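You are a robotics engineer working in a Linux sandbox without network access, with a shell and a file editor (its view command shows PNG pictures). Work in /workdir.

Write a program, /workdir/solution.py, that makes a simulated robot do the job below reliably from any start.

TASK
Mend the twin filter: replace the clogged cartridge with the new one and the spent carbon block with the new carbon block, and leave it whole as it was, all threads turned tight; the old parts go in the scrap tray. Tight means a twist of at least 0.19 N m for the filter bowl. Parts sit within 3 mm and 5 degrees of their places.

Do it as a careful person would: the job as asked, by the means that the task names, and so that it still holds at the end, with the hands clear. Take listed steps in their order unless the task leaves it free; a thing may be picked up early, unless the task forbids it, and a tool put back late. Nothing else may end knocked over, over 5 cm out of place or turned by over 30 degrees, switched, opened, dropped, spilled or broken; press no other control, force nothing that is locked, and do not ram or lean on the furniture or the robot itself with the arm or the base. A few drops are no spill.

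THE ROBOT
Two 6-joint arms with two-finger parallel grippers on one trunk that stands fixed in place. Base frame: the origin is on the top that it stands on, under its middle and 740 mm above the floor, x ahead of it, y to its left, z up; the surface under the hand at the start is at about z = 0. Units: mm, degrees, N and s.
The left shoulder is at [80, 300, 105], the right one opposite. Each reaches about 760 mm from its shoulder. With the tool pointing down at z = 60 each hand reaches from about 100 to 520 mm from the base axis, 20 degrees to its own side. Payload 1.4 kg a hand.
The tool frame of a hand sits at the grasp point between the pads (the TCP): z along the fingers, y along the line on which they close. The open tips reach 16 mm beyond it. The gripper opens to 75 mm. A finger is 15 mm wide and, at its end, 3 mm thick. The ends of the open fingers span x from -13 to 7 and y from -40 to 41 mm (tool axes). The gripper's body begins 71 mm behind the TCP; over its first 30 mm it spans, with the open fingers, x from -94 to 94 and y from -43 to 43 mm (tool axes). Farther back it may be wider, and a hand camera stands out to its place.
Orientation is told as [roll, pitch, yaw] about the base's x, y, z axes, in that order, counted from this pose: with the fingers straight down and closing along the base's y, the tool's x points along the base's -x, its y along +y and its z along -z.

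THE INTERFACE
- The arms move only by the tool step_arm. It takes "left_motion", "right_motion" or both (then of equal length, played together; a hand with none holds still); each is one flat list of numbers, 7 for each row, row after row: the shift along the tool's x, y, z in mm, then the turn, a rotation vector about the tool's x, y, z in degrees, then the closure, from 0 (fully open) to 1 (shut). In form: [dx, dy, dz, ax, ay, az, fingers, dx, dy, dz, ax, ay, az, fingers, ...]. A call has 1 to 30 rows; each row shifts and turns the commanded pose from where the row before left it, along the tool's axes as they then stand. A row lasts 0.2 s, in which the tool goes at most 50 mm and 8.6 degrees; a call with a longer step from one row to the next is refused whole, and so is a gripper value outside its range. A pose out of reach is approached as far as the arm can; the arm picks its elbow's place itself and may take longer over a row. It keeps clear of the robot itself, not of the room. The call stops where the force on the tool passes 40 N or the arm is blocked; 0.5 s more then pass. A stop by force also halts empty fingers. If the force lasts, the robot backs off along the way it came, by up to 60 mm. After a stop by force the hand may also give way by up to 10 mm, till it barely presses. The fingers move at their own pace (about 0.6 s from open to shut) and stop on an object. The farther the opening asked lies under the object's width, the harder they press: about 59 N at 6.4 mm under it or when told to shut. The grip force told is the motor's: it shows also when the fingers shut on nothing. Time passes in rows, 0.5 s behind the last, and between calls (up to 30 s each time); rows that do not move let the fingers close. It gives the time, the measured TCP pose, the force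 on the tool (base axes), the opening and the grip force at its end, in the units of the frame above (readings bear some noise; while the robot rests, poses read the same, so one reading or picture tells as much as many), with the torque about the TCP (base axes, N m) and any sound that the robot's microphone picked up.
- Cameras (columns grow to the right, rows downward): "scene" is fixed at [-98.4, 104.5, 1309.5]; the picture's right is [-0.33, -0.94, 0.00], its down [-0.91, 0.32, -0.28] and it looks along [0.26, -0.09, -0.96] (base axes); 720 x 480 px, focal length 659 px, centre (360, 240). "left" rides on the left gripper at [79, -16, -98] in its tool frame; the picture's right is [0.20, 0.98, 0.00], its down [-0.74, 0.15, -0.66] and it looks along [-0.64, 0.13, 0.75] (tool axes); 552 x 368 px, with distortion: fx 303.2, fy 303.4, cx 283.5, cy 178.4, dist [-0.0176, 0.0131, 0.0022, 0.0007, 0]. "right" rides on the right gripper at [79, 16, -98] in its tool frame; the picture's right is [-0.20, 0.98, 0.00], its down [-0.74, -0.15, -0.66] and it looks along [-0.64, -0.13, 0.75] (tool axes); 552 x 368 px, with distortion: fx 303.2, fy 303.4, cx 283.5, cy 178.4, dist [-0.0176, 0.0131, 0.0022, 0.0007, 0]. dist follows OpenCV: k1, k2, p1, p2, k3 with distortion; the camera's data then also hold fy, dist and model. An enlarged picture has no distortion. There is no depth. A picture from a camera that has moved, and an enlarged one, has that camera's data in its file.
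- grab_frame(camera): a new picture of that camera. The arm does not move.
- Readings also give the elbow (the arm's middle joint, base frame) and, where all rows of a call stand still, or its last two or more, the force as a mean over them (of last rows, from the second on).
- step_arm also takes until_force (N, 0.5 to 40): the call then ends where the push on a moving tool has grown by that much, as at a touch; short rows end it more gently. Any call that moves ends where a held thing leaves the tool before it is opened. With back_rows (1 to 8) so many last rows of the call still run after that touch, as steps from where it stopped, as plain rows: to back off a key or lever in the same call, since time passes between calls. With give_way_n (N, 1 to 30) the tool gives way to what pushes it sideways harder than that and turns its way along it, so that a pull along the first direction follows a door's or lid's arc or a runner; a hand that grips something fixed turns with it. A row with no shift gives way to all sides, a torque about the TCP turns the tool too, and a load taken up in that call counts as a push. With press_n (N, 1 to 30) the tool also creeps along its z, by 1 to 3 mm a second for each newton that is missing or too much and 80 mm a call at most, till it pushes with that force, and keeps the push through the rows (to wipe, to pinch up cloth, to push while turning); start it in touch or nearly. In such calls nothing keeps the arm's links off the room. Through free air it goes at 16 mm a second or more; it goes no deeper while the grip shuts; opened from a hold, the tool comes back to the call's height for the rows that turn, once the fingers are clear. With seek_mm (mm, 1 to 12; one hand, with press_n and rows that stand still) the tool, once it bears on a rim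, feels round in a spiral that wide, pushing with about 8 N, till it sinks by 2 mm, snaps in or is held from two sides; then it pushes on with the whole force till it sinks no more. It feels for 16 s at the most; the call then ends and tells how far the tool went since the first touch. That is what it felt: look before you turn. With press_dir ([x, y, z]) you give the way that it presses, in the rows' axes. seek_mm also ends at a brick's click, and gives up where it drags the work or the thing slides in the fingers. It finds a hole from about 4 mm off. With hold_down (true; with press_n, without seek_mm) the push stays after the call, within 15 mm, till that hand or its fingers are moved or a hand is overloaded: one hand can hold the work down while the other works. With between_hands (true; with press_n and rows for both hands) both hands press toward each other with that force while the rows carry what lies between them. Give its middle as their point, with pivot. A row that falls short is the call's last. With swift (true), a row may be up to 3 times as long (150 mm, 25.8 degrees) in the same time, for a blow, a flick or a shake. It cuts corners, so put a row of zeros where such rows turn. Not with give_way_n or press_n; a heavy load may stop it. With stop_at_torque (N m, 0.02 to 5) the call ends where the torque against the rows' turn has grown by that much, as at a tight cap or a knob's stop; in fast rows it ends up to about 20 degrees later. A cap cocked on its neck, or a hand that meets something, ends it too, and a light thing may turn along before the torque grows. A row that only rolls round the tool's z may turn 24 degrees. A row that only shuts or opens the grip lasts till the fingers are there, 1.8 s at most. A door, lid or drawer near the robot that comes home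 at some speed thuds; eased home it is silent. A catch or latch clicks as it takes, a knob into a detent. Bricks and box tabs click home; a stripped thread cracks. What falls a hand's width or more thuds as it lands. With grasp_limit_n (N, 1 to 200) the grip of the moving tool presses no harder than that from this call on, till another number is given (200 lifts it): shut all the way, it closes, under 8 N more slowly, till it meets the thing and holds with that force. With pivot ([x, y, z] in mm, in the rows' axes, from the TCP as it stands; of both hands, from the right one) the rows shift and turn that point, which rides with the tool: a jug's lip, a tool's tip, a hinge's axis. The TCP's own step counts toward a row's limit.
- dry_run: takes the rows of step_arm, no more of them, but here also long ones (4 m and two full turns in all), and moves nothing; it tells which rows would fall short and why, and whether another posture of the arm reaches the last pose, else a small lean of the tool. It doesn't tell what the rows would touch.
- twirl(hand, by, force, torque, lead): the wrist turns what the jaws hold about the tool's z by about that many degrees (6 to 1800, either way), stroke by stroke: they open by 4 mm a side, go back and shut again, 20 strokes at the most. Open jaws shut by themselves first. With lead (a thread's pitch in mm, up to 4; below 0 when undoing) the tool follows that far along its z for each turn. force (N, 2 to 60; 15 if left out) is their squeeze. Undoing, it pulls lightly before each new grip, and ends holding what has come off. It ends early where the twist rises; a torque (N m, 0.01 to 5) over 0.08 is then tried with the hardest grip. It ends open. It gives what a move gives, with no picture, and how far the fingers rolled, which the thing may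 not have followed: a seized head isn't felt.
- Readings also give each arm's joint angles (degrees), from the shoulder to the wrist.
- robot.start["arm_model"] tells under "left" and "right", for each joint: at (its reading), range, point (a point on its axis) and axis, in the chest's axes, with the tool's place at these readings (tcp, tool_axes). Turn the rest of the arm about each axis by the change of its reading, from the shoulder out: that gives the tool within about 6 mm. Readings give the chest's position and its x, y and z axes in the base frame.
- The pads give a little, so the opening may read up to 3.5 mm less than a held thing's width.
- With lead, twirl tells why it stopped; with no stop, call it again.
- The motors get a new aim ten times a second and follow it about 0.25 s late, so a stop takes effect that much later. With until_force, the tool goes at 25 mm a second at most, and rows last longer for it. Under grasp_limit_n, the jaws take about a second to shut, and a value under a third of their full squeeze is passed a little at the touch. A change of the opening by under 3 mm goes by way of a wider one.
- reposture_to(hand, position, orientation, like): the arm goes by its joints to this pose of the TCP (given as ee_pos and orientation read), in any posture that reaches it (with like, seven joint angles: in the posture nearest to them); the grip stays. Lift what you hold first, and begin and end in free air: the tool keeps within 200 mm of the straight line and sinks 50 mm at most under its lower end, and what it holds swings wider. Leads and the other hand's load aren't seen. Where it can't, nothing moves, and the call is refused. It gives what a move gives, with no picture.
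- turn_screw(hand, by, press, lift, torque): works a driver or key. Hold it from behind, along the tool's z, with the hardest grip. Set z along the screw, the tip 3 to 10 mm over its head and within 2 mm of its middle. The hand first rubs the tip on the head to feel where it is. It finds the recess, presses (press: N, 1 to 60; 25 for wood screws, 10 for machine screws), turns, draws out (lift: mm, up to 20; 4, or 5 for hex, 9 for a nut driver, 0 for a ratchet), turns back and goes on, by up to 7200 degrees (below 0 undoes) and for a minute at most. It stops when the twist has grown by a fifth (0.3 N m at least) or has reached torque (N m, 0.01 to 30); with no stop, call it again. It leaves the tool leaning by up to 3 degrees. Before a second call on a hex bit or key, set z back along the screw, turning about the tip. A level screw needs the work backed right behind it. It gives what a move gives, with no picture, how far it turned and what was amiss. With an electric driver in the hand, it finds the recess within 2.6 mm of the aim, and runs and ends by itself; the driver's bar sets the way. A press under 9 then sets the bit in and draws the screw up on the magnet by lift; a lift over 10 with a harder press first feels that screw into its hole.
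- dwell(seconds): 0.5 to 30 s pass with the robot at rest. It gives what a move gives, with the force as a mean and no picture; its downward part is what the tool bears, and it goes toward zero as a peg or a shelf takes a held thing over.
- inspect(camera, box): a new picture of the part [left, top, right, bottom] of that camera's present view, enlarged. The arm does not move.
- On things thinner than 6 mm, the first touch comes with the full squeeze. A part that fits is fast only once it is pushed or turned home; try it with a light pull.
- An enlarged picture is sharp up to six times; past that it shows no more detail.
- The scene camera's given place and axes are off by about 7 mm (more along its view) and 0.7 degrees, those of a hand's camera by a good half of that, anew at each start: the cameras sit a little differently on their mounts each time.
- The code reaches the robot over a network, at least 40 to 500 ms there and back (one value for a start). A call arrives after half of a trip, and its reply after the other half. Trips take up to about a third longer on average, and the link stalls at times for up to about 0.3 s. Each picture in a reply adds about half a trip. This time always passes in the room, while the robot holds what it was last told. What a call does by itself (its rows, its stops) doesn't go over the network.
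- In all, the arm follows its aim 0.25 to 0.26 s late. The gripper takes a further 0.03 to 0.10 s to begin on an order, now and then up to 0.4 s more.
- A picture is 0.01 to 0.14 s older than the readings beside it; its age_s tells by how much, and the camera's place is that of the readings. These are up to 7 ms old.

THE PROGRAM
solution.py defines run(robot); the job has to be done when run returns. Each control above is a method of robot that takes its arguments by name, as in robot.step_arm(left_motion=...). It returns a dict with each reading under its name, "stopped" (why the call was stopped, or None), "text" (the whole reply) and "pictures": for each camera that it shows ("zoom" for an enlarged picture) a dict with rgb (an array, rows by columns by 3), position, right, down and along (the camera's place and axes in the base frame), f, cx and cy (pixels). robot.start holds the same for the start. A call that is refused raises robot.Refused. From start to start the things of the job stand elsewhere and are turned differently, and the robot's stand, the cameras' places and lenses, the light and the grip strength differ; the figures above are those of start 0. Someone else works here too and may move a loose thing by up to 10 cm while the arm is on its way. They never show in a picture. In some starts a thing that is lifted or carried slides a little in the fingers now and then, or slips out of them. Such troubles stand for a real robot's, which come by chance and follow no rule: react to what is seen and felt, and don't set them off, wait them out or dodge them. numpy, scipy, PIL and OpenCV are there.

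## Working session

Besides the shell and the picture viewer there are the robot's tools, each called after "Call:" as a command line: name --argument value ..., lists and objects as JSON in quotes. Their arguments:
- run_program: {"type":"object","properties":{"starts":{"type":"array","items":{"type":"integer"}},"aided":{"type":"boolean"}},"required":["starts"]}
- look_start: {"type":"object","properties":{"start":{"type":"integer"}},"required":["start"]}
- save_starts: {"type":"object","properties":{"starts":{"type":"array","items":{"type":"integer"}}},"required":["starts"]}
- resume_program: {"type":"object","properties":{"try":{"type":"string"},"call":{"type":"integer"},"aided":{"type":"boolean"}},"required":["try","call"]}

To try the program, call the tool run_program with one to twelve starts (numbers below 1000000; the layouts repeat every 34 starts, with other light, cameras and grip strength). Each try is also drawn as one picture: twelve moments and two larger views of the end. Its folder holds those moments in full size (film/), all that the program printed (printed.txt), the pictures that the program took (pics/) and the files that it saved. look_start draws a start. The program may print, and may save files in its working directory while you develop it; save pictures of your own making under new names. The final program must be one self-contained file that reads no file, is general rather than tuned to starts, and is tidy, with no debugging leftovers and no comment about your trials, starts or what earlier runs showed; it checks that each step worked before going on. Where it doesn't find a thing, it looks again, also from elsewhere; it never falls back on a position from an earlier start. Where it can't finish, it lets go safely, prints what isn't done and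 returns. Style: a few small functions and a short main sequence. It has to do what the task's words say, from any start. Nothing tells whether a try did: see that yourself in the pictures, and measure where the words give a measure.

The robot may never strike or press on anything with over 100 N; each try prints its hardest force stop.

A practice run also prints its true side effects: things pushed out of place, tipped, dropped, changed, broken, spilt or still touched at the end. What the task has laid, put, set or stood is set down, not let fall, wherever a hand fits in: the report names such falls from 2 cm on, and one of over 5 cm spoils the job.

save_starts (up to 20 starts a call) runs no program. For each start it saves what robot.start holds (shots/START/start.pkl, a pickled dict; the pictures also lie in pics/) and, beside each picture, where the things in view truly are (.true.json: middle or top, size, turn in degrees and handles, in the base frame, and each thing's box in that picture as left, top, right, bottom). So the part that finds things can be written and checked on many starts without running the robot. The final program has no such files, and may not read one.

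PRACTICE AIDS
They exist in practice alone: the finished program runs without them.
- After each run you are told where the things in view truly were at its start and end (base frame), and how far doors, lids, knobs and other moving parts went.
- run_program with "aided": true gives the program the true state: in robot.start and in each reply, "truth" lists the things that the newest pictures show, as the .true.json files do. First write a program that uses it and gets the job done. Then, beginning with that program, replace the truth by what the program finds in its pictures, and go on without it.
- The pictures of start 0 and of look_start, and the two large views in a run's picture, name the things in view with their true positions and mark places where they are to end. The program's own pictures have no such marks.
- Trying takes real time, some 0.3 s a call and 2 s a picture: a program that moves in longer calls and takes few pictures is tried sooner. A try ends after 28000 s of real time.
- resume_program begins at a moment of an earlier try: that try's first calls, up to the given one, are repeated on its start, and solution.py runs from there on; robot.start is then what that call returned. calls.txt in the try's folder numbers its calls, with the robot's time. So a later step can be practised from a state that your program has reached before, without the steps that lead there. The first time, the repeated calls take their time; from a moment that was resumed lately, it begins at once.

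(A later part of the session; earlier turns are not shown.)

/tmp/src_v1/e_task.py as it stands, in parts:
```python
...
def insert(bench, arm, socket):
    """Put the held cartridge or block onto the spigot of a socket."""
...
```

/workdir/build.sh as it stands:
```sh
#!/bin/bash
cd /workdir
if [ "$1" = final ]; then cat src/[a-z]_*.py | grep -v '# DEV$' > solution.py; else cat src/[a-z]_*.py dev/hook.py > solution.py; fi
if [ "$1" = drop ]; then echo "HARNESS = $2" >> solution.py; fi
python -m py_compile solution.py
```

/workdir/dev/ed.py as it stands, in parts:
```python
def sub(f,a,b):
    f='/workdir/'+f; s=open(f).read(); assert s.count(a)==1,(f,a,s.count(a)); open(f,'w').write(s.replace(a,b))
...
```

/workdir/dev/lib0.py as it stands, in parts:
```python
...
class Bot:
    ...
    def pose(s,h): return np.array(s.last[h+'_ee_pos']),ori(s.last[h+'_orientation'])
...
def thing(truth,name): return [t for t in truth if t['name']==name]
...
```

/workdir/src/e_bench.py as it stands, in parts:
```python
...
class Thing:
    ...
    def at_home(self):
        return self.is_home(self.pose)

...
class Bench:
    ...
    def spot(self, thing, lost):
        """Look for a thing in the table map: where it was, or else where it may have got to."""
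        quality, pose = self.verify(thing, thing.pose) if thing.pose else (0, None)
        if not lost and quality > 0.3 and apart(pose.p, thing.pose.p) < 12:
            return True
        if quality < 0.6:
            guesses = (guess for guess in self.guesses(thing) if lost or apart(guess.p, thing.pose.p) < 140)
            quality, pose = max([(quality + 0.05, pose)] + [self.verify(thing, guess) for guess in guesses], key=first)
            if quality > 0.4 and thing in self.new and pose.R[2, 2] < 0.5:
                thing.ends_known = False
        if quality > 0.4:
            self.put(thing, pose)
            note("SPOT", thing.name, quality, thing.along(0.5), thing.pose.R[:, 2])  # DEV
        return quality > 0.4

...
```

```bash
cd /workdir && cat src/f_task.py
```

```text
# ---------------------------------------------------------------- choosing how to hold

# Lean of the tool from a part's axis, and how far under the part's top the pads lie.
# The steep ones are for a part that has fallen over; below zero, the camera is toward the part's top.
GRIPS = list(product((8, 14, 18, 22, 26, 30, 35), (31, 20)))
STEEP = [(52, 28), (62, 28), (62, 46), *product((76, 90, 104), (18, 46, 74)), (122, 66)]
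GRIPS += [(side * lean, depth) for side in (1, -1) for lean, depth in STEEP]
SPINS = np.arange(-180, 180, 10)
SPIN_AXES = np.array([rot(spin * Z) for spin in SPINS])

# Room round the hand: more than ROOMY is of no use, less than CRAMPED won't do.
ROOMY, AMPLE, CRAMPED = 18, 5, -6


def grip_on(thing, lean, depth=31):
    """The tool's pose in the frame of a thing that lies in the middle of the pads."""
    axes = tool_axes(0, -lean, 0)
    return Pose((thing.kind.height - depth) * Z + axes @ [5, 0, -4], axes)


def hold(pose, spin, grip):
    """The tool's pose when it holds a thing that has a pose, from a side given by the spin about the thing's axis."""
    return compose(compose(pose, upright(ORIGIN.p, spin)), grip)


def stretch(arm, pose):
    """A cost for working far from an arm's foot, or very near it."""
    distance = apart(pose.p, arm.foot())
    return max(distance - 250, 0) / 40 + max(210 - distance, 0) / 10


def best_spin(bench, arm, thing, pose, grip, margin):
    """The merit and the spin of the best way to hold a thing at a pose; the merit is -inf where there is none."""
    heading = arm.heading(pose.p)
    middle = heading * round(pose.R[2, 2])
    axes = pose.R @ rot(middle * Z) @ SPIN_AXES @ grip.R
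    strains = np.degrees(np.arccos(np.clip(((axes * tool_axes(0, -14, heading)).sum((1, 2)) - 1) / 2, -1, 1))) / 15
    usable = (strains < 9) & (axes[:, 2, 2] < (-0.7 if thing.is_home(pose) else -0.4))
    best, posts = (-np.inf, 0), usable.any() and bench.obstacles(arm, thing, pose)
    for strain, spin in sorted(zip(strains[usable], middle + SPINS[usable])):
        if ROOMY - strain > best[0]:
            tool = hold(pose, spin, grip)
            tools = [tool, stand_off(tool), shifted(tool, thing.lift(pose) * Z)]
            room = min(ROOMY, bench.clearance(arm.bulk(tools, thing.opening()), posts))
            if room > max(best[0] + strain, CRAMPED) and arm.reaches(tools, margin):
                best = (room - strain, spin)
    return best


def best_stop(bench, arm, thing, stops, grip, margin):
    """The merit, pose and spin of the first good stop for a grip, or else of the best."""
    best = (-np.inf, None, 0)
    for stop in stops:
        if best[0] < 2 * AMPLE:
            merit, spin = best_spin(bench, arm, thing, stop, grip, margin)
            best = max(best, (merit, stop, spin), key=first)
    return best


def carriers(bench, thing, stops):
    """The arms and grips that can leave a thing at one of the stops, with their merits."""
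    found = []
    for arm, (lean, depth) in product(bench.arms, GRIPS):
        grip = grip_on(thing, lean, depth)
        merit, stop, _ = best_stop(bench, arm, thing, stops, grip, 5)
        if stop:
            effort = min(abs(lean - 14) / 4, 6) + 6 * (depth < 25) + stretch(arm, stop)
            found.append((merit - effort, arm, grip))
    return found


def stages(bench, thing, goal):
    """Stops and their carriers, each lot one grip farther from the goal: the goal, stood aside, laid aside."""
    hands = carriers(bench, thing, [goal])
    yield [goal], hands
    places = [point for arm in bench.arms for point in bench.free_places(arm, goal.p)]
    for angle, yaws in ((0, [0]), (90, range(0, 360, 60))):
        poses = [resting(thing.kind, point, angle, yaw) for point in places for yaw in yaws]
        stops = [pose for pose in poses
                 if any(best_spin(bench, arm, thing, pose, grip, 8)[0] > AMPLE for _, arm, grip in hands)]
        hands = carriers(bench, thing, stops)
        yield stops, hands


def plan_grip(bench, thing, goal):
    """The arm, grip and spin that bring a thing farthest on its way to the goal, or None."""
    plans = []
    for regrips, (_, hands) in enumerate(stages(bench, thing, goal)):
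        for there, arm, grip in hands:
            here, spin = best_spin(bench, arm, thing, thing.pose, grip, 5)
            if here > -np.inf:
                plans.append((here + there - stretch(arm, thing.pose) - 15 * regrips, here, arm, grip, spin))
        if plans and max(plans, key=first)[1] > 0:
            break
    if plans: m, here, arm, grip, spin = max(plans, key=first); note("PLAN", thing.name, arm.name, round(-rotvec(grip.R @ tool_axes(0, 0, 0).T)[1]), round(thing.kind.height - grip.p[2]), here, m, regrips)  # DEV
    return max(plans, key=first)[2:] if plans else None


def plan_stop(bench, arm, goal):
    """The pose nearest to the goal, and the spin, at which the load can be left as it is held."""
    for stops, _ in stages(bench, arm.load, goal):
        _, stop, spin = best_stop(bench, arm, arm.load, stops, arm.grip, 0)
        if stop:
            note("stop", arm.load.name, _, stop.p, stop.R[:, 2], spin)  # DEV
            return stop, spin
    raise Trouble(f"there is no place for the {arm.load.name}")


# ---------------------------------------------------------------- picking and placing

def close_in(bench, arm, thing, grip, spin):
    """Bring the open fingers round a thing; a loose one is looked at before and after."""
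    bench.only(arm).rise()
    arm.opening = thing.opening()
    arm.travel(lambda: stand_off(hold(thing.pose, spin, grip)))
    if not thing.at_home():
        bench.confirm(arm.look(), thing)
    if arm.slide(hold(thing.pose, spin, grip), until_force=12):
        raise Setback(f"the fingers met something on their way to the {thing.name}", thing)
    if not thing.at_home():
        bench.confirm(arm.look(), thing)
    arm.settle(hold(thing.pose, spin, grip))


def squeeze(arm, thing, force=200):
    arm.set_fingers(0, force)
    note("squeeze", arm.read("finger_gap"), arm.read("grasp_force"), arm.read("force"))  # DEV
    if abs(arm.read("finger_gap") - 2 * thing.kind.radius + 3) > 7:
        arm.set_fingers(thing.opening())
        raise Setback(f"the fingers missed the {thing.name}", thing)


def fetch(bench, thing, goal):
    """Take a thing up; returns the arm that holds it."""
    if thing.kind is BOWL and thing.at_home():
        return unscrew(bench, thing)
    plan = plan_grip(bench, thing, goal)
    for other in bench.others(thing):
        if not plan and not other.at_home() and apart(other.along(0.5), thing.along(0.5)) < 100:
            put_aside(bench, other)
            plan = plan_grip(bench, thing, goal)
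    if not plan:
        raise Trouble(f"no hand can take hold of the {thing.name}")
    arm, grip, spin = plan
    close_in(bench, arm, thing, grip, spin)
    squeeze(arm, thing)
    arm.note_grip(thing.pose)
    lift, arm.grip = thing.lift(thing.pose), shifted(arm.grip, -arm.grip.p[1] * Y)
    arm.load, thing.pose = thing, None
    if arm.slide(shifted(arm.tool(), lift * Z), lead=True):
        raise Trouble(f"the {thing.name} does not come up")
    return arm


def hover(bench, arm, stop, spin):
    """Bring the load just over a stop; returns a view from there."""
    def tool():
        return hold(shifted(stop, arm.load.lift(stop) * Z), spin, arm.grip)
    if apart(arm.load_pose().p, stop.p) < 15 and arm.load_pose().R[:, 2] @ stop.R[:, 2] > 0.9:
        arm.arrived(arm.slide(tool()))
    else:
        bench.only(arm).travel(tool)
    return arm.look()


def lower(arm, stop, spin, stages):
    """Let the load down until it bears, setting it right at some heights; returns how far over the stop it rests."""
    def tool(height):
        return hold(shifted(stop, height * Z), spin, arm.grip)
    for height in stages:
        if arm.slide(tool(height), lead=True, until_force=10):
            break
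        arm.settle(tool(height))
        note("stage", height, arm.load_pose().p - stop.p, arm=arm)  # DEV
    for force in (7, 12):
        arm.slide(tool(-4), 5, lead=True, until_force=force)
        note("lowered", arm.load_pose().p - stop.p, arm.read("force"), arm=arm)  # DEV
        if arm.load_pose().p[2] < stop.p[2] + 3.5:
            break
    return arm.load_pose().p[2] - stop.p[2]


def let_go(bench, arm):
    """Leave the load where it rests, and check that it stays there."""
    thing, arm.load = arm.load, None
    bench.put(thing, arm.load_pose())
    arm.set_fingers(thing.opening())
    arm.back_off()
    bench.confirm(arm.look(), thing)


def set_down(bench, arm, stop, spin):
    """Set the load on the table or into the tray."""
    view = hover(bench, arm, stop, spin)
    if bench.beyond_tray(stop.p) < 0:
        bench.confirm(view, bench.tray)
    if lower(arm, stop, spin, [20]) > 8:
        raise Setback(f"something is under the {arm.load.name}", bench.tray)
    let_go(bench, arm)


def seat(bench, arm, stop, spin):
    """Put the load onto its socket; where it bears on a rim, feel for the way in."""
    hover(bench, arm, stop, spin)
    if lower(arm, stop, spin, [92, 72] if arm.load.kind is BOWL else [26]) > 5:
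        arm.send([np.zeros(6)] * 2, press_n=10, seek_mm=6, press_dir=list(-arm.tool().R[2]))
        note("SOUGHT", arm.load_pose().p - stop.p, arm.reply["text"][-300:], arm=arm)  # DEV
    if arm.load_pose().p[2] > stop.p[2] + 5:
        hover(bench, arm, stop, spin)
        raise Setback(f"the {arm.load.name} does not go onto its socket")
    let_go(bench, arm)


def carry(bench, thing, goal, deliver):
    """Bring a thing to the pose goal() and deliver it there; after a setback, take stock and begin again."""
    missing, why = [], "it takes too many new grips"
    for _ in range(12):
        try:
            if missing:
                bench.find(missing)
            missing = []
            arm = next((arm for arm in bench.arms if arm.load), None) or fetch(bench, thing, goal())
            target = goal()
            stop, spin = plan_stop(bench, arm, target)
            if stop is target:
                return deliver(bench, arm, stop, spin)
            set_down(bench, arm, stop, spin)
        except Setback as setback:
            note("SETBACK", setback)  # DEV
            missing, why = list(dict.fromkeys(missing + list(setback.missing))), setback
            for arm in bench.arms:
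                arm.come_clear()
    raise Trouble(why)


# ---------------------------------------------------------------- the threads

# A hand turns a bowl between the spins low and high; it comes and goes at a spin between them.
Turning = namedtuple("Turning", "arm grip low spin high")


def stroke_range(bench, arm, bowl, grip):
    """The spins between which the hand can turn round a bowl."""
    posts, middle = bench.obstacles(arm, bowl, bowl.pose), arm.heading(bowl.pose.p)

    def clear(spin):
        tools = [hold(shifted(bowl.pose, lift * Z), spin, grip) for lift in (0, 20)]
        return bench.clearance(arm.bulk(tools, OPEN), posts) > 2 and all(arm.solve(tool) is not None for tool in tools)
    return [([middle] + list(takewhile(clear, middle + sense * np.arange(0, 101, 5))))[-1] for sense in (-1, 1)]


def begin_turning(bench, bowl):
    """Bring the hand that has the longest stroke round a bowl."""
    plans = []
    for arm, lean in product(bench.arms, (14, 22, 30)):
        grip = grip_on(bowl, lean)
        low, high = stroke_range(bench, arm, bowl, grip)
        merit, spin = best_spin(bench, arm, bowl, bowl.pose, grip, 3)
        if merit > -np.inf and low < spin < high:
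            plans.append((high - low - 3 * lean - apart(bowl.pose.p, arm.foot()) / 2, Turning(arm, grip, low, spin, high)))
    if not plans:
        raise Trouble(f"no hand can turn the {bowl.name}")
    turning = max(plans, key=first)[1]
    note("strokes", turning.arm.name, np.degrees(np.arccos(-turning.grip.R[2, 2])), np.array(turning[2:]) - turning.arm.heading(bowl.pose.p))  # DEV
    close_in(bench, turning.arm, bowl, turning.grip, turning.spin)
    return turning


def revolve(arm, pose, grip, spin, pitch=0.0, **options):
    """Turn the hand to a spin, on a screw line round a pose; returns why it was stopped, or None."""
    start = yaw_of(arm.tool(), arm.heading(pose.p))

    def joints_at(t):
        turn = t * (spin - start)
        return arm.solve(hold(shifted(pose, turn / 360 * pitch * Z), start + turn, grip), margin=-5)
    return arm.trace(joints_at, **options)


def stroke(arm, bowl, grip, start, end, force, **options):
    """Grip a bowl at one spin and turn it toward another; returns why that was stopped, or None."""
    arm.set_fingers(OPEN)
    arm.arrived(revolve(arm, bowl.pose, grip, start))
    squeeze(arm, bowl, force)
    stop = revolve(arm, shifted(bowl.pose, (1.5 if end > start else -1) * Z), grip, end, THREAD_PITCH, **options)
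    turned = yaw_of(arm.tool(), arm.heading(bowl.pose.p)) - start
    height = np.clip(bowl.pose.p[2] + turned / 360 * THREAD_PITCH - bowl.home.p[2], -THREAD_DEPTH, 0)
    bowl.pose = shifted(bowl.home, height * Z)
    note("stroke", turned, height, arm.read("force"), arm.read("ft_torque"), arm=arm)  # DEV
    return stop


def comes_up(arm):
    """Try a light pull."""
    before = arm.tool()
    stop = arm.slide(shifted(before, 16 * Z), 4, lead=True, until_force=10)
    note("pull", arm.tool().p[2] - before.p[2], arm.read("force"), arm=arm)  # DEV
    return not stop and arm.tool().p[2] > before.p[2] + 5


def unscrew(bench, bowl):
    """Undo a bowl stroke by stroke until it comes up; returns the arm that holds it."""
    arm, grip, low, spin, high = begin_turning(bench, bowl)
    for _ in range(30):
        stop = stroke(arm, bowl, grip, low, high, 200, stop_at_torque=1.0)
        if stop:
            stroke(arm, bowl, grip, high, max(high - 80, low), 35, turn=4, stop_at_torque=0.25)
        elif bowl.pose.p[2] > bowl.home.p[2] - 1 and comes_up(arm):
            arm.load, arm.grip, bowl.pose = bowl, grip, None
            revolve(arm, shifted(bowl.home, 16 * Z), grip, spin)
            arm.arrived(arm.slide(hold(shifted(bowl.home, bowl.lift(bowl.home) * Z), spin, grip)))
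            return arm
    raise Trouble(f"the {bowl.name} does not come off")


def bears_twist(arm):
    """Lean on the thread little by little; does it take well over the twist that counts as tight?"""
    for _ in range(6):
        arm.send([np.append(np.zeros(3), -1.5 * arm.tool().R[2])])
        note("twist", arm.read("ft_torque"), yaw_of(arm.tool()), arm=arm)  # DEV
        if arm.read("ft_torque")[2] > 2.5 * TIGHT:
            return True
    return False


def screw_on(bench, arm, stop, spin):
    """Put the held bowl over its cartridge and turn it until it is down and tight."""
    bowl = arm.load
    seat(bench, arm, stop, spin)
    bowl.pose = bowl.home
    arm, grip, low, spin, high = begin_turning(bench, bowl)
    for _ in range(30):
        speed = 8 if bowl.pose.p[2] > SEDIMENT[2] + 2 else 4
        if stroke(arm, bowl, grip, high, low, 35, turn=speed, stop_at_torque=0.25) and bears_twist(arm):
            break
    else:
        raise Setback(f"the {bowl.name} does not get tight")
    arm.set_fingers(OPEN)
    arm.arrived(revolve(arm, bowl.pose, grip, spin))
    arm.back_off()
    seen = bench.fit(arm.look(), bowl, bowl.pose, 1)
    if max(bowl.pose.p[2], seen.pose.p[2] - 2) > SEDIMENT[2] + 1.5:
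        raise Setback(f"the {bowl.name} binds before it is down")


# ---------------------------------------------------------------- the job

def survey(bench):
    """Calibrate both arms on the filter, and find the tray and the new parts."""
    for arm in bench.arms:
        arm.arrived(arm.slide(Pose(arm.tool().p + [-70, 0, 90], tool_axes(0, -22, 0)), 40))
    views = bench.calibrate(bench.left, None)
    views += bench.calibrate(bench.right, bench.left.stand())
    bench.find([bench.tray] + bench.new, views)


def parking_place(bench, part):
    arm = min(bench.arms, key=lambda arm: apart(part.home.p, arm.foot()))
    for point in bench.free_places(arm, part.home.p):
        return upright(point)
    raise Trouble(f"there is no room for the {part.name}")


def tray_place(bench, part):
    """The end of the tray that is free, the far one first."""
    def merit(pose):
        room = [apart(pose.p, np.array(post)) for other in bench.others(part) for post in other.posts()]
        return min(80, *room) + apart(pose.p, bench.right.foot()) / 100
    ends = (compose(bench.tray.pose, upright(side * 40 * X)).p for side in (-1, 1))
    return max((upright([x, y, TRAY_FLOOR]) for x, y, _ in ends), key=merit)


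def put_aside(bench, part):
    carry(bench, part, partial(parking_place, bench, part), set_down)


def scrap(bench, part):
    try:
        carry(bench, part, partial(tray_place, bench, part), set_down)
    except Trouble:
        if not bench.in_tray(part):
            raise


def put_in(bench, part):
    carry(bench, part, lambda: part.home, seat)


def put_on(bench, bowl):
    carry(bench, bowl, lambda: bowl.home, screw_on)


def stand_down(bench, arm):
    """Leave any load on the table, or on what is under it, and take the hand away."""
    with suppress(Trouble, arm.robot.Refused):
        if arm.load:
            set_down(bench, arm, *plan_stop(bench, arm, parking_place(bench, arm.load)))
    with suppress(Trouble, arm.robot.Refused):
        if arm.load:
            arm.slide(shifted(arm.tool(), (15 - arm.tool().p[2]) * Z), until_force=10)
    with suppress(Trouble, arm.robot.Refused):
        arm.load = None
        arm.set_fingers(OPEN)
        arm.come_clear()
        arm.retire()


def run(robot):
    bench = Bench(robot)
    to_do = [step for bowl, old, new in zip(bench.bowls, bench.old, bench.new)
             for step in ((put_aside, bowl), (scrap, old), (put_in, new), (put_on, bowl))]
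    try:
        survey(bench)
        while to_do:
            action, thing = to_do[0]
            action(bench, thing)
            to_do.pop(0)
    except (Trouble, robot.Refused) as trouble:
        left = (f"{action.__name__.replace('_', ' ')} the {thing.name}" for action, thing in to_do)
        print(f"Stopped: {trouble}. Not done: {', '.join(left)}.")
    for arm in bench.arms:
        stand_down(bench, arm)
```

```bash
cd /workdir && cat dev/hook.py; cat dev/ed.py; cat dev/drop*.py 2>/dev/null
```

```text
import pickle, time, traceback
np.set_printoptions(precision=1, suppress=True, linewidth=220)
VERBOSE = False
_S = dict(out=open('notes.txt', 'w'), n=0, robot=None, O=None, truth={})
def _draw(v):
    uv, n, sh, merit, miss = v.debug[:5]
    im = v.rgb.copy(); im[v.free < .5] //= 2
    for q, m, e in zip(uv + n * (sh - miss)[:, None], merit, miss):
        cv2.circle(im, tuple((np.clip(q, -999, 999) * 16).astype(int)), 14, (0, 255, 0) if m > .3 and abs(e) < 1.2 else (255, 0, 0) if m > .3 else (255, 255, 0), -1, cv2.LINE_AA, 4)
    return im
def _fmt(a):
    if isinstance(a, (float, np.floating)): return '%.2f' % a
    return str(a).replace('array', '').replace('np.float64', '')
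def note(*a, view=None, arm=None):
    if _S.get('mute'): return
    r = _S['robot']; s = '%4d %5.0f ' % (len(r.log), r.t) + ' '.join(_fmt(x) for x in a)
    if view is not None:
        _S['n'] += 1; s += ' #%d' % _S['n']; cv2.imwrite('v%03d.jpg' % _S['n'], _draw(view)[..., ::-1])
    if arm is not None and r.truth and _S['O'] is not None:
        t = arm.tool().p
        for x in r.truth:
            if 'centre' in x and x['name'].split()[-1] in ('bowl', 'cartridge', 'block'):
                c = np.array(x['centre']) - _S['O']
                if np.linalg.norm((c - t)[:2]) < 25: s += ' |%s %.0f,%.0f,%.0f y%d t%d' % (x['name'][0] + x['name'].split()[-1][:2], *(c - [0, 0, x['size'][2] / 2]), x['yaw'], x['tilt'])
    print(s, file=_S['out'], flush=True)
    if a[0] == 'SETBACK': _S['upset'] = True
    if a[0] == 'SETBACK' and s[11:] == _S.get('last'): return
    _S['last'] = s[11:]
    if a[0] == 'strokes': _S['upset'] = False
    if a[0] in ('SETBACK', 'SOUND', 'REACH', 'SOUGHT', 'SLID', 'DROP') or (_S.get('upset') and a[0] in ('PLAN', 'SPOT')) or _S.get('loud'): print(s[:230], flush=True)
import os, re
HARNESS = False
_binit = Bench.__init__
def _bi(self, robot): _S['bench'] = self; _binit(self, robot)
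Bench.__init__ = _bi
def _harness(k):
    """Opens the fingers for a moment during some carries."""
    if 'plan' not in _S:
        m = re.search(r'start(\d+)', os.getcwd()); rng = np.random.default_rng(int(m.group(1)) if m else 0)
        _S['plan'] = {(int(c), 0): int(rng.integers(2, 20)) for c in rng.choice(HARNESS[1], HARNESS[0], replace=False)}; _S['rows'] = {}; print('HARNESS', _S['plan'], os.getcwd())
    b = _S['bench']; arm = next((a for a in b.arms if a.load and a.name + '_motion' in k), None)
    if not arm: return k
    i = b.parts.index(arm.load); side = i % 2
    c = 4 * side + (1 if 2 <= i < 4 else 2 if i >= 4 else 3 if b.new[side].at_home() else 0)
    rows = np.array(k[arm.name + '_motion']).reshape(-1, 7)
    if (c, 0) not in _S['plan'] or not rows[:, :6].any(): return k
    done = _S['rows'].get(c, 0); _S['rows'][c] = done + len(rows); at = _S['plan'][c, 0] - done
    if at >= len(rows): return k
    at = max(at, 0); rows = np.vstack([rows, np.tile([0, 0, 0, 0, 0, 0, 1], (max(0, at + 8 - len(rows)), 1))])
    if len(rows) > 30 or len(k) > 1: return k
    del _S['plan'][c, 0]
    rows[at:at + 4, 6] = 1 - (2 * arm.load.kind.radius + 8) / 75
    note('DROP', arm.load.name, arm.load_pose().p)
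    return {**{a: v for a, v in k.items() if a not in ('until_force',)}, arm.name + '_motion': [float(x) for x in rows.ravel()]}
class Rec:
    def __init__(s, robot): s.r = robot; s.start = robot.start; s.log = []; s.t = 0; s.truth = None; s.Refused = robot.Refused
    def __getattr__(s, name):
        def f(**k):
            if HARNESS and name == 'step_arm': k = _harness(k)
            r = getattr(s.r, name)(**k); s.log.append((name, k, r)); s.t = r.get('time_s', s.t); s.truth = r.get('truth')
            if 'out of reach' in r['text']: note('REACH')
            if r.get('sound') or 'sound' in r['text']: note('SOUND', [l for l in r['text'].split('\n') if 'sound' in l])
            return r
        return f
_run = run
def run(robot):
    r = _S['robot'] = Rec(robot)
    b = [t['centre'] for t in robot.start.get('truth', []) if t['name'] == 'filter bowl']
    if len(b) == 2: _S['O'] = np.mean(b, 0) * [1, 1, 0]
    for t in robot.start.get('truth', []):
        if 'centre' in t and _S['O'] is not None and t['name'][:3] in ('new', 'scr'): print('TRUE', t['name'], np.array(t['centre']) - _S['O'], t['yaw'], file=_S['out'])
    t0 = time.process_time()
    try: _run(r)
    except Exception: traceback.print_exc(file=__import__('sys').stdout)
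    print('END cpu %.0f' % (time.process_time() - t0))
    if type(robot).__name__ != 'Replay': pickle.dump((robot.start, r.log), open('log.pkl', 'wb'))
def sub(f,a,b):
    f='/workdir/'+f; s=open(f).read(); assert s.count(a)==1,(f,a,s.count(a)); open(f,'w').write(s.replace(a,b))
def cut(f,a,b,new):
    f='/workdir/'+f; s=open(f).read(); i=s.index(a); j=s.index(b,i) if b else len(s); open(f,'w').write(s[:i]+new+s[j:])
A,B,C,D,E,F=['src/%s.py'%n for n in('a_geom','b_shapes','c_vision','d_arm','e_bench','f_task')]
```

```bash
cd /workdir && python - <<'E'
import sys; sys.path.insert(0,'dev')
from ed import *
sub(E,"if quality > 0.4 and thing in self.new and pose.R[2, 2] < 0.5:","if quality > 0.4 and thing in self.new and (thing.at_home() or pose.R[2, 2] < 0.5):")
E
./build.sh drop "(3, [0,1,2,3,4,5,6,7])"; ls runs | tail -5
```

```text
021_start9
022_start0
022_start1
022_start2
022_start3
```

Call:
run_program --starts '[0,1,2,4]' --aided true

```text
start 0: the program ran to its end; ended at 527 s after 265 calls; force stops 6, the hardest at 48 N; side effects: none; picture: runs/023_start0/film.png
truly, at the start (base frame, mm): new cartridge middle [203.0, -111.0, 46.0], turned 134.0 degrees; new carbon block middle [190.0, -32.0, 46.0], turned -96.0 degrees; filter bowl middle [310.0, 122.0, 80.0], turned -90.0 degrees; filter bowl middle [310.0, 18.0, 80.0], turned -90.0 degrees; clogged cartridge middle [310.0, 122.0, 74.0], turned -90.0 degrees; spent carbon block middle [310.0, 18.0, 74.0], turned -90.0 degrees; scrap top [288.0, -263.0, 4.0], turned -86.0 degrees; scrap tray middle [288.0, -263.0, 15.0], turned -86.0 degrees; cross screwdriver middle [435.0, 490.0, 15.0], turned -90.0 degrees; twin filter leaflet middle [565.0, -76.0, 133.0], turned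 -108.0 degrees; bare marble slab middle [300.0, 550.0, 16.0], turned -90.0 degrees; finished plate stand middle [620.0, 610.0, 64.0], turned -90.0 degrees
truly, at the end (base frame, mm): new cartridge middle [310.0, 122.0, 74.0], turned 169.0 degrees; new carbon block middle [190.0, -32.0, 46.0], turned -96.0 degrees; filter bowl middle [310.0, 122.0, 80.0], turned -111.0 degrees; filter bowl middle [310.0, 18.0, 85.0], turned -82.0 degrees; clogged cartridge middle [284.0, -224.0, 50.0], turned -153.0 degrees; spent carbon block middle [310.0, 18.0, 74.0], turned -89.0 degrees; scrap top [288.0, -263.0, 4.0], turned -86.0 degrees; scrap tray middle [288.0, -263.0, 15.0], turned -86.0 degrees; cross screwdriver middle [435.0, 490.0, 15.0], turned -90.0 degrees; bare marble slab middle [300.0, 550.0, 16.0], turned -90.0 degrees; twin filter leaflet middle [565.0, -76.0, 133.0], turned -108.0 degrees
HARNESS {(4, 0): 2, (7, 0): 3, (5, 0): 2} /workdir/runs/023_start0
 241   477 DROP carbon bowl [ -0.1 -51.4  51.9]
 243   483 SETBACK the left arm was stopped in row 6 (left hand): the force on the tool passed its limit at 40 N (the readings are from after the stop); the commanded pose is now the measured one
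 244   485 REACH
 245   487 REACH
 245   487 SETBACK the left arm was stopped in row 3 (left hand): the force on the tool passed its limit at 48 N (the readings are from after the stop); the commanded pose is now the measured one
 246   488 REACH
 247   490 REACH
 247   490 SETBACK the left arm was stopped in row 3 (left hand): the force on the tool passed its limit at 44 N (the readings are from after the stop); the commanded pose is now the measured one
 248   492 REACH
 249   493 SETBACK the left arm was stopped in row 3 (left hand): the force on the tool passed its limit at 43 N (the readings are from after the stop); the commanded pose is now the measured one
 250   496 SETBACK the left arm was stopped in row 5 (left hand): the force on the tool passed its limit at 45 N (the readings are from after the stop); the commanded pose is now the measured one
 251   497 REACH
 252   499 SETBACK the left arm was stopped in row 3 (left hand): the force on the tool passed its limit at 45 N (the readings are from after the stop); the commanded pose is now the measured one
 253   502 SETBACK the left arm was stopped in row 5 (left hand): the arm was blocked; the commanded pose is now the measured one
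 254   504 SETBACK the left arm was stopped in row 5 (left hand): the arm was blocked; the commanded pose is now the measured one
 255   506 SETBACK the left arm was stopped in row 5 (left hand): the arm was blocked; the commanded pose is now the measured one
 256   509 SETBACK the left arm was stopped in row 5 (left hand): the arm was blocked; the commanded pose is now the measured one
 257   511 SETBACK the left arm was stopped in row 5 (left hand): the arm was blocked; the commanded pose is now the measured one
 258   514 SETBACK the left arm was stopped in row 5 (left hand): the arm was blocked; the commanded pose is now the measured one
Stopped: the left arm was stopped in row 5 (left hand): the arm was blocked; the commanded pose is now the measured one. Not done: put aside the carbon bowl, scrap the spent carbon block, put in the new carbon block, put on the carbon bowl.
 262   521 REACH
END cpu 27

start 1: the program ran to its end; ended at 744 s after 424 calls; force stops 1, the hardest at 45 N; side effects: none; picture: runs/023_start1/film.png
truly, at the start (base frame, mm): new cartridge middle [392.0, 7.0, 46.0], turned -159.0 degrees; new carbon block middle [111.0, -155.0, 46.0], turned -122.0 degrees; filter bowl middle [260.0, 72.0, 80.0], turned -90.0 degrees; filter bowl middle [260.0, -32.0, 80.0], turned -90.0 degrees; clogged cartridge middle [260.0, 72.0, 74.0], turned -90.0 degrees; spent carbon block middle [260.0, -32.0, 74.0], turned -90.0 degrees; scrap top [329.0, -244.0, 4.0], turned 72.0 degrees; scrap tray middle [329.0, -244.0, 15.0], turned 72.0 degrees; cross screwdriver middle [385.0, 440.0, 15.0], turned -90.0 degrees; bare marble slab middle [250.0, 500.0, 16.0], turned -90.0 degrees; twin filter leaflet middle [564.0,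 -24.0, 133.0], turned -94.0 degrees; finished plate stand middle [570.0, 560.0, 64.0], turned -90.0 degrees
truly, at the end (base frame, mm): new cartridge middle [327.0, 190.0, 46.0], turned 112.0 degrees; new carbon block middle [111.0, -154.0, 46.0], turned -122.0 degrees; filter bowl middle [137.0, 74.0, 51.0], turned -135.0 degrees; filter bowl middle [260.0, -32.0, 80.0], turned -90.0 degrees; clogged cartridge middle [143.0, -182.0, 46.0], turned -108.0 degrees; spent carbon block middle [260.0, -32.0, 74.0], turned -90.0 degrees; scrap top [343.0, -369.0, 4.0], turned 108.0 degrees; scrap tray middle [343.0, -369.0, 15.0], turned 108.0 degrees; cross screwdriver middle [385.0, 440.0, 15.0], turned -90.0 degrees; bare marble slab middle [250.0, 500.0, 16.0], turned -90.0 degrees; finished plate stand middle [570.0, 560.0, 64.0], turned -90.0 degrees; twin filter leaflet middle [565.0, -24.0, 133.0], turned -94.0 degrees
l's z of: [120.0, -120.0]
the left tool went since the first touch: [-2.2, -2.5, -0.1]
chest position: [0.1, 0.1, 105.1]
ch
 275   464 SETBACK the new cartridge does not go onto its socket
 289   497 SOUGHT [-0.2 -4.  19.7] right_elbow: [42.9, -298.1, 366.0]
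left joints allow a turn about the tool's z of: [120.0, -120.0]
the left tool went since the first touch: [-2.4, -2.6, 0.0]
chest position: [0.1, 0.1, 105.1]
ch
 292   499 SETBACK the new cartridge does not go onto its socket
 306   532 SOUGHT [ 1.3 -5.2 19.3] right_elbow: [42.9, -298.1, 366.0]
left joints allow a turn about the tool's z of: [120.0, -120.0]
the left tool went since the first touch: [-1.9, -2.8, 0.1]
chest position: [0.1, 0.1, 105.1]
ch
 309   534 SETBACK the new cartridge does not go onto its socket
 324   568 SOUGHT [-0.1 -3.8 19.5] ight_elbow: [42.9, -298.1, 366.0]
left joints allow a turn about the tool's z of: [120.0, -120.0]
the left tool went since the first touch: [-2.6, -2.3, -0.1]
chest position: [0.1, 0.1, 105.1]
ch
 327   570 SETBACK the new cartridge does not go onto its socket
 342   603 SOUGHT [ 0.  -4.4 19.6] ight_elbow: [42.9, -298.1, 366.0]
left joints allow a turn about the tool's z of: [130.0, -120.0]
the left tool went since the first touch: [-2.6, -2.6, -0.1]
chest position: [0.1, 0.1, 105.1]
ch
 345   605 SETBACK the new cartridge does not go onto its socket
 361   640 SOUGHT [-1.  -3.  19.4] ight_elbow: [42.1, -297.9, 366.1]
left joints allow a turn about the tool's z of: [120.0, -120.0]
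the left tool went since the first touch: [-2.9, -2.7, -0.2]
chest position: [0.1, 0.1, 105.1]
ch
 364   642 SETBACK the new cartridge does not go onto its socket
 379   676 SOUGHT [-0.3 -2.9 19.4] ight_elbow: [42.1, -297.9, 366.1]
left joints allow a turn about the tool's z of: [120.0, -120.0]
the left tool went since the first touch: [-2.4, -2.6, -0.1]
chest position: [0.1, 0.1, 105.1]
ch
 382   678 SETBACK the new cartridge does not go onto its socket
 399   714 SOUGHT [-0.3 -3.2 19.1] ight_elbow: [42.1, -297.9, 366.1]
left joints allow a turn about the tool's z of: [120.0, -120.0]
the left tool went since the first touch: [-2.3, -2.6, -0.1]
chest position: [0.1, 0.1, 105.1]
ch
 402   716 SETBACK the new cartridge does not go onto its socket
Stopped: the new cartridge does not go onto its socket. Not done: put in the new cartridge, put on the sediment bowl, put aside the carbon bowl, scrap the spent carbon block, put in the new carbon block, put on the carbon bowl.
END cpu 65

start 2: the program ran to its end; ended at 839 s after 535 calls; force stops 0; side effects: none; picture: runs/023_start2/film.png
truly, at the start (base frame, mm): new cartridge middle [245.0, -122.0, 46.0], turned 94.0 degrees; new carbon block middle [81.0, -141.0, 46.0], turned -154.0 degrees; filter bowl middle [260.0, 72.0, 80.0], turned -90.0 degrees; filter bowl middle [260.0, -32.0, 80.0], turned -90.0 degrees; clogged cartridge middle [260.0, 72.0, 74.0], turned -90.0 degrees; spent carbon block middle [260.0, -32.0, 74.0], turned -90.0 degrees; scrap top [279.0, -315.0, 4.0], turned -77.0 degrees; scrap tray middle [279.0, -315.0, 15.0], turned -77.0 degrees; cross screwdriver middle [385.0, 440.0, 15.0], turned -90.0 degrees; twin filter leaflet middle [527.0, 80.0, 133.0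], turned -85.0 degrees; bare marble slab middle [250.0, 500.0, 16.0], turned -90.0 degrees; finished plate stand middle [570.0, 560.0, 64.0], turned -90.0 degrees
truly, at the end (base frame, mm): new cartridge middle [260.0, 72.0, 74.0], turned 102.0 degrees; new carbon block middle [260.0, -32.0, 74.0], turned -116.0 degrees; filter bowl middle [260.0, 72.0, 80.0], turned -100.0 degrees; filter bowl middle [260.0, -32.0, 80.0], turned -73.0 degrees; clogged cartridge middle [293.0, -354.0, 50.0], turned 57.0 degrees; spent carbon block middle [278.0, -277.0, 50.0], turned 128.0 degrees; scrap tray middle [284.0, -314.0, 15.0], turned -79.0 degrees; cross screwdriver middle [385.0, 440.0, 15.0], turned -90.0 degrees; bare marble slab middle [250.0, 500.0, 16.0], turned -90.0 degrees; twin filter leaflet middle [530.0, 83.0, 133.0], turned -84.0 degrees
HARNESS {(1, 0): 16, (0, 0): 10, (5, 0): 3} /workdir/runs/023_start2
  80   134 DROP sediment bowl [-1.2 52.6 50.3]
  85   142 SLID 115.77 173.00 [ 6.5  2.2 -8.2  0.4 -2.   0.1] |fbo 0,49,147 y-100 t6 |cca 0,52,28 y-90 t0
 113   180 DROP clogged cartridge [  5.6  61.2 168.1]
 114   185 SETBACK the clogged cartridge slipped out of the fingers
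 137   209 SPOT clogged cartridge 0.74 [ 224.9 -189.7   19.9] [-1.  -0.2  0. ]
 137   209 PLAN clogged cartridge right -62 22 17.02 -0.50 0
 164   246 SETBACK something is under the clogged cartridge
 189   279 SPOT scrap tray 0.64 [  20.7 -343.1   16.2] [0. 0. 1.]
 197   293 SETBACK the scrap tray is not as it seemed
 198   295 REACH
 215   313 PLAN new cartridge right 18 29 16.12 28.60 0
 243   349 PLAN sediment bowl left 14 28 18.00 34.55 0
 369   587 DROP spent carbon block [ -3.2 -54.9  63.2]
 370   591 SETBACK the spent carbon block slipped out of the fingers
 393   618 SPOT spent carbon block 0.74 [  0.  -52.   73.9] [0. 0. 1.]
 393   618 PLAN spent carbon block right 14 28 15.20 27.16 0
 407   645 SETBACK the scrap tray is not as it seemed
 426   666 PLAN new carbon block left 14 28 14.81 24.35 0
 456   703 PLAN carbon bowl right 18 29 17.73 29.40 0
END cpu 53

start 4: the program ran to its end; ended at 915 s after 567 calls; force stops 0; side effects: none; picture: runs/023_start4/film.png
truly, at the start (base frame, mm): new cartridge middle [244.0, 65.0, 46.0], turned 174.0 degrees; new carbon block middle [130.0, -107.0, 46.0], turned -139.0 degrees; filter bowl middle [360.0, 72.0, 80.0], turned -90.0 degrees; filter bowl middle [360.0, -32.0, 80.0], turned -90.0 degrees; clogged cartridge middle [360.0, 72.0, 74.0], turned -90.0 degrees; spent carbon block middle [360.0, -32.0, 74.0], turned -90.0 degrees; scrap top [418.0, -279.0, 4.0], turned -83.0 degrees; scrap tray middle [418.0, -279.0, 15.0], turned -83.0 degrees; cross screwdriver middle [485.0, 440.0, 15.0], turned -90.0 degrees; bare marble slab middle [350.0, 500.0, 16.0], turned -90.0 degrees; twin filter leaflet middle [642.0, 11.0, 133.0], turned -94.0 degrees; finished plate stand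 middle [670.0, 560.0, 64.0], turned -90.0 degrees; cutlery beaker middle [15.0, 475.0, 43.0], turned -92.0 degrees
truly, at the end (base frame, mm): new cartridge middle [360.0, 72.0, 74.0], turned -171.0 degrees; new carbon block middle [360.0, -32.0, 74.0], turned 170.0 degrees; filter bowl middle [360.0, 72.0, 80.0], turned -113.0 degrees; filter bowl middle [360.0, -32.0, 80.0], turned -168.0 degrees; clogged cartridge middle [422.0, -321.0, 50.0], turned -146.0 degrees; spent carbon block middle [413.0, -240.0, 50.0], turned -71.0 degrees; scrap tray middle [418.0, -279.0, 15.0], turned -83.0 degrees; bare marble slab middle [350.0, 500.0, 16.0], turned -90.0 degrees; cross screwdriver middle [485.0, 440.0, 15.0], turned -90.0 degrees; cutlery beaker middle [15.0, 475.0, 43.0], turned -92.0 degrees
HARNESS {(4, 0): 19, (7, 0): 19, (6, 0): 3} /workdir/runs/023_start4
 258   441 DROP carbon bowl [ -1.  -53.7  47.9]
 259   445 SETBACK the carbon bowl slipped out of the fingers
 283   472 SPOT carbon bowl 0.59 [  0.  -52.   86.4] [0. 0. 1.]
 355   587 DROP new carbon block [-227.2 -127.8   31.6]
 356   590 SETBACK the new carbon block slipped out of the fingers
 379   617 SPOT new carbon block 0.49 [ -53.9 -263.8   20.4] [-0.4 -0.9  0. ]
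 379   617 PLAN new carbon block right -52 22 12.06 -4.63 1
 405   655 PLAN new carbon block right 14 28 18.00 28.79 0
 433   691 PLAN carbon bowl right 26 30 17.20 23.56 0
 456   720 DROP carbon bowl [  1.1 -52.1 107.4]
 457   723 SETBACK the carbon bowl slipped out of the fingers
 481   750 SPOT carbon bowl 0.60 [  0.  -52.   86.6] [0. 0. 1.]
END cpu 49
```

```bash
cd /workdir && cat dev/q.py dev/tr.py dev/pic.py | head -60; sed -n 1,400p runs/023_start0/notes.txt | tail -32 | cut -c1-220; python dev/q.py 023_start0 238 252
```

```text
import pickle,sys
start,log=pickle.load(open(f'runs/{sys.argv[1]}/log.pkl','rb'))
for i in range(int(sys.argv[2]),int(sys.argv[3])+1):
    n,k,r=log[i-1]
    if n!='step_arm': print(i,n); continue
    s='left' if 'left_motion' in k else 'right'
    print(i,s[0],len(k[s+'_motion'])//7,{a:b for a,b in k.items() if 'motion' not in a},r[s+'_ee_pos'],r[s+'_orientation'],r[s+'_joint angles'],r[s+'_elbow'],r[s+'_force'],r[s+'_finger_gap'],(r['stopped'] or '')[-40:])
import pickle,sys
start,log=pickle.load(open(f'runs/{sys.argv[1]}/log.pkl','rb'))
for i in range(int(sys.argv[2]),int(sys.argv[3])+1):
    n,k,r=log[i-1]
    t=[(x['centre'],x['tilt']) for x in r.get('truth',[]) if sys.argv[4] in x['name']]
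    if n!='step_arm': print(i,n,t); continue
    s='left' if 'left_motion' in k else 'right'
    extra=[l for l in r['text'].split('\n') if not l.startswith(('left_','right_','time_s','chest'))]
    print(i,r['time_s'],s[0],len(k[s+'_motion'])//7,*[f'{a}={b}' for a,b in k.items() if 'motion' not in a],r[s+'_ee_pos'],r[s+'_finger_gap'],r[s+'_grasp_force'],t,' '.join(extra)[:150])
import pickle,sys,cv2,numpy as np
# pic.py out run:call:x0,y0,x1,y1 ...
ims=[];L={}
for a in sys.argv[3:]:
    d,c,*box=a.split(':')
    if d not in L: L[d]=pickle.load(open(f'runs/{d}/log.pkl','rb'))[1]
    im=list(L[d][int(c)-1][2]['pictures'].values())[0]['rgb']
    if box: x0,y0,x1,y1=map(int,box[0].split(',')); im=im[y0:y1,x0:x1]
    im=(255*(im/255.)**.7).astype('u1'); H=int(sys.argv[2]); ims.append(cv2.resize(im,(im.shape[1]*H//im.shape[0],H),interpolation=cv2.INTER_CUBIC))
cv2.imwrite(sys.argv[1],np.hstack(ims)[...,::-1])
 248   492 stop carbon bowl 18.00 [-122.1   16.5    0. ] [0. 0. 1.] -62.52
 249   493 left stopped  the force on the tool passed its limit at 43 N (the reading [-2.7, 3.2, -5.0] [0.0, -0.04, 0.01]
 249   493 SETBACK the left arm was stopped in row 3 (left hand): the force on the tool passed its limit at 43 N (the readings are from after the stop); the commanded pose is now the measured one
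 249   493 stop carbon bowl 18.00 [-122.1   16.5    0. ] [0. 0. 1.] -62.52
 250   496 left stopped  the force on the tool passed its limit at 45 N (the reading [-0.1, 0.6, -4.2] [-0.01, 0.13, 0.02]
 250   496 SETBACK the left arm was stopped in row 5 (left hand): the force on the tool passed its limit at 45 N (the readings are from after the stop); the commanded pose is now the measured one
 251   497 REACH
 251   497 stop carbon bowl 18.00 [-122.1   16.5    0. ] [0. 0. 1.] -62.52
 252   499 left stopped  the force on the tool passed its limit at 45 N (the reading [-2.8, 2.6, -3.7] [-0.03, -0.05, 0.02]
 252   499 SETBACK the left arm was stopped in row 3 (left hand): the force on the tool passed its limit at 45 N (the readings are from after the stop); the commanded pose is now the measured one
 252   499 stop carbon bowl 18.00 [-122.1   16.5    0. ] [0. 0. 1.] -62.52
 253   502 left stopped  the arm was blocked [-2.1, 3.5, -8.2] [-0.13, -0.01, 0.02]
 253   502 SETBACK the left arm was stopped in row 5 (left hand): the arm was blocked; the commanded pose is now the measured one
 253   502 stop carbon bowl 18.00 [-122.1   16.5    0. ] [0. 0. 1.] -62.52
 254   504 left stopped  the arm was blocked [-4.1, 5.2, -7.1] [-0.35, -0.26, 0.02]
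 254   504 SETBACK the left arm was stopped in row 5 (left hand): the arm was blocked; the commanded pose is now the measured one
 254   504 stop carbon bowl 18.00 [-122.1   16.5    0. ] [0. 0. 1.] -62.52
 255   506 left stopped  the arm was blocked [-3.1, 5.4, -7.8] [-0.29, -0.35, 0.04]
 255   506 SETBACK the left arm was stopped in row 5 (left hand): the arm was blocked; the commanded pose is now the measured one
 255   506 stop carbon bowl 18.00 [-122.1   16.5    0. ] [0. 0. 1.] -62.52
 256   509 left stopped  the arm was blocked [-4.7, 5.7, -7.7] [-0.33, -0.37, 0.02]
 256   509 SETBACK the left arm was stopped in row 5 (left hand): the arm was blocked; the commanded pose is now the measured one
 256   509 stop carbon bowl 18.00 [-122.1   16.5    0. ] [0. 0. 1.] -62.52
 257   511 left stopped  the arm was blocked [-3.7, 7.3, -8.5] [-0.43, -0.13, 0.04]
 257   511 SETBACK the left arm was stopped in row 5 (left hand): the arm was blocked; the commanded pose is now the measured one
 257   511 stop carbon bowl 18.00 [-122.1   16.5    0. ] [0. 0. 1.] -62.52
 258   514 left stopped  the arm was blocked [-1.7, 2.0, -7.2] [-0.03, 0.14, 0.03]
 258   514 SETBACK the left arm was stopped in row 5 (left hand): the arm was blocked; the commanded pose is now the measured one
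 258   514 stop carbon bowl 18.00 [-122.1   16.5    0. ] [0. 0. 1.] -62.52
 259   516 left stopped  the arm was blocked [-4.1, 4.0, -8.6] [-0.32, -0.2, 0.02]
 260   518 left stopped  the force on the tool changed by as much as was asked [-4.3, 4.7, -2.9] [-0.23, -0.34, -0.01]
 262   521 REACH
238 l 26 {} [310.9, 4.7, 111.2] [5.4, -13.8, -153.2] [49.6, 21.4, 0.0, 81.1, 75.3, 75.4, -102.6] [135.0, 210.9, 351.1] [-2.1, 3.7, -1.0] 74.7 
239 l 1 {'grasp_limit_n': 200} [309.7, 5.4, 111.2] [5.1, -13.9, -153.5] [49.6, 21.5, 0.0, 81.0, 75.8, 75.3, -103.1] [136.1, 211.0, 351.0] [-3.0, 2.0, -0.3] 54.9 
240 l 26 {'stop_at_torque': 1.0} [299.3, -0.8, 113.2] [-3.7, -11.9, 48.4] [50.5, 21.7, 0.0, 80.1, 76.3, 102.4, 98.3] [135.0, 208.7, 350.0] [0.0, -1.4, 0.5] 54.9 
241 l 4 {'until_force': 10} [299.5, -0.6, 129.3] [-3.9, -11.9, 48.5] [50.4, 21.8, 0.0, 76.3, 79.8, 102.4, 98.3] [135.0, 208.7, 350.0] [0.3, 0.8, -1.3] 54.9 
242 l 13 {} [302.3, 7.5, 127.9] [-0.2, -18.2, -52.2] [50.2, 16.4, 0.0, 84.8, 60.6, 89.1, -1.9] [120.1, 228.0, 358.0] [-1.1, -1.5, 1.6] 55.3 
243 l 6 {} [302.6, 6.9, 128.3] [-0.9, -5.5, -52.1] [50.1, 30.1, 0.0, 65.0, 79.5, 88.9, -2.0] [158.0, 182.9, 333.1] [-1.3, 1.3, -3.1] 54.5 e commanded pose is now the measured one
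244 l 5 {} [300.9, 8.0, 131.0] [-0.9, -5.0, -52.1] [50.2, 30.2, 0.0, 64.2, 80.6, 88.9, -1.9] [158.0, 182.9, 333.1] [-2.4, 4.3, -24.7] 54.5 
245 l 4 {} [301.8, 6.0, 128.1] [-1.0, -5.2, -52.2] [50.3, 30.4, 0.0, 64.4, 80.0, 88.8, -2.0] [158.1, 181.9, 333.1] [-0.3, 1.9, -3.8] 54.5 e commanded pose is now the measured one
246 l 5 {} [301.4, 8.3, 130.5] [-1.0, -4.6, -52.1] [50.1, 30.7, 0.0, 63.6, 81.2, 88.8, -2.0] [159.1, 181.1, 332.1] [-4.3, 4.1, -22.9] 54.5 
247 l 4 {} [302.5, 6.5, 128.3] [-1.0, -4.8, -52.1] [50.1, 30.9, 0.0, 63.8, 80.6, 88.8, -1.9] [160.0, 180.9, 332.0] [-1.4, 2.2, -3.7] 54.5 e commanded pose is now the measured one
248 l 5 {} [302.1, 8.9, 130.6] [-1.0, -4.4, -52.0] [50.0, 30.9, 0.0, 63.4, 81.4, 88.8, -2.0] [160.0, 180.9, 332.0] [-5.2, 2.1, -21.8] 54.5 
249 l 4 {} [302.5, 7.0, 128.3] [-1.2, -4.5, -52.0] [50.0, 31.1, 0.0, 63.5, 81.0, 88.6, -2.0] [161.1, 180.2, 331.1] [-2.7, 3.2, -5.0] 54.5 e commanded pose is now the measured one
250 l 5 {} [302.8, 6.6, 128.7] [-1.1, -4.9, -51.9] [50.0, 30.8, 0.0, 63.8, 80.5, 88.7, -1.8] [159.9, 181.1, 331.9] [-0.1, 0.6, -4.2] 54.5 e commanded pose is now the measured one
251 l 5 {} [302.5, 9.1, 130.5] [-1.2, -4.1, -51.8] [49.8, 31.3, 0.0, 62.7, 81.9, 88.7, -2.0] [161.0, 180.1, 330.9] [-5.7, 2.1, -23.5] 54.5 
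252 l 4 {} [302.9, 6.9, 128.3] [-1.2, -4.2, -51.8] [50.0, 31.5, 0.0, 62.9, 81.5, 88.6, -1.8] [162.0, 179.1, 330.0] [-2.8, 2.6, -3.7] 54.5 e commanded pose is now the measured one
```

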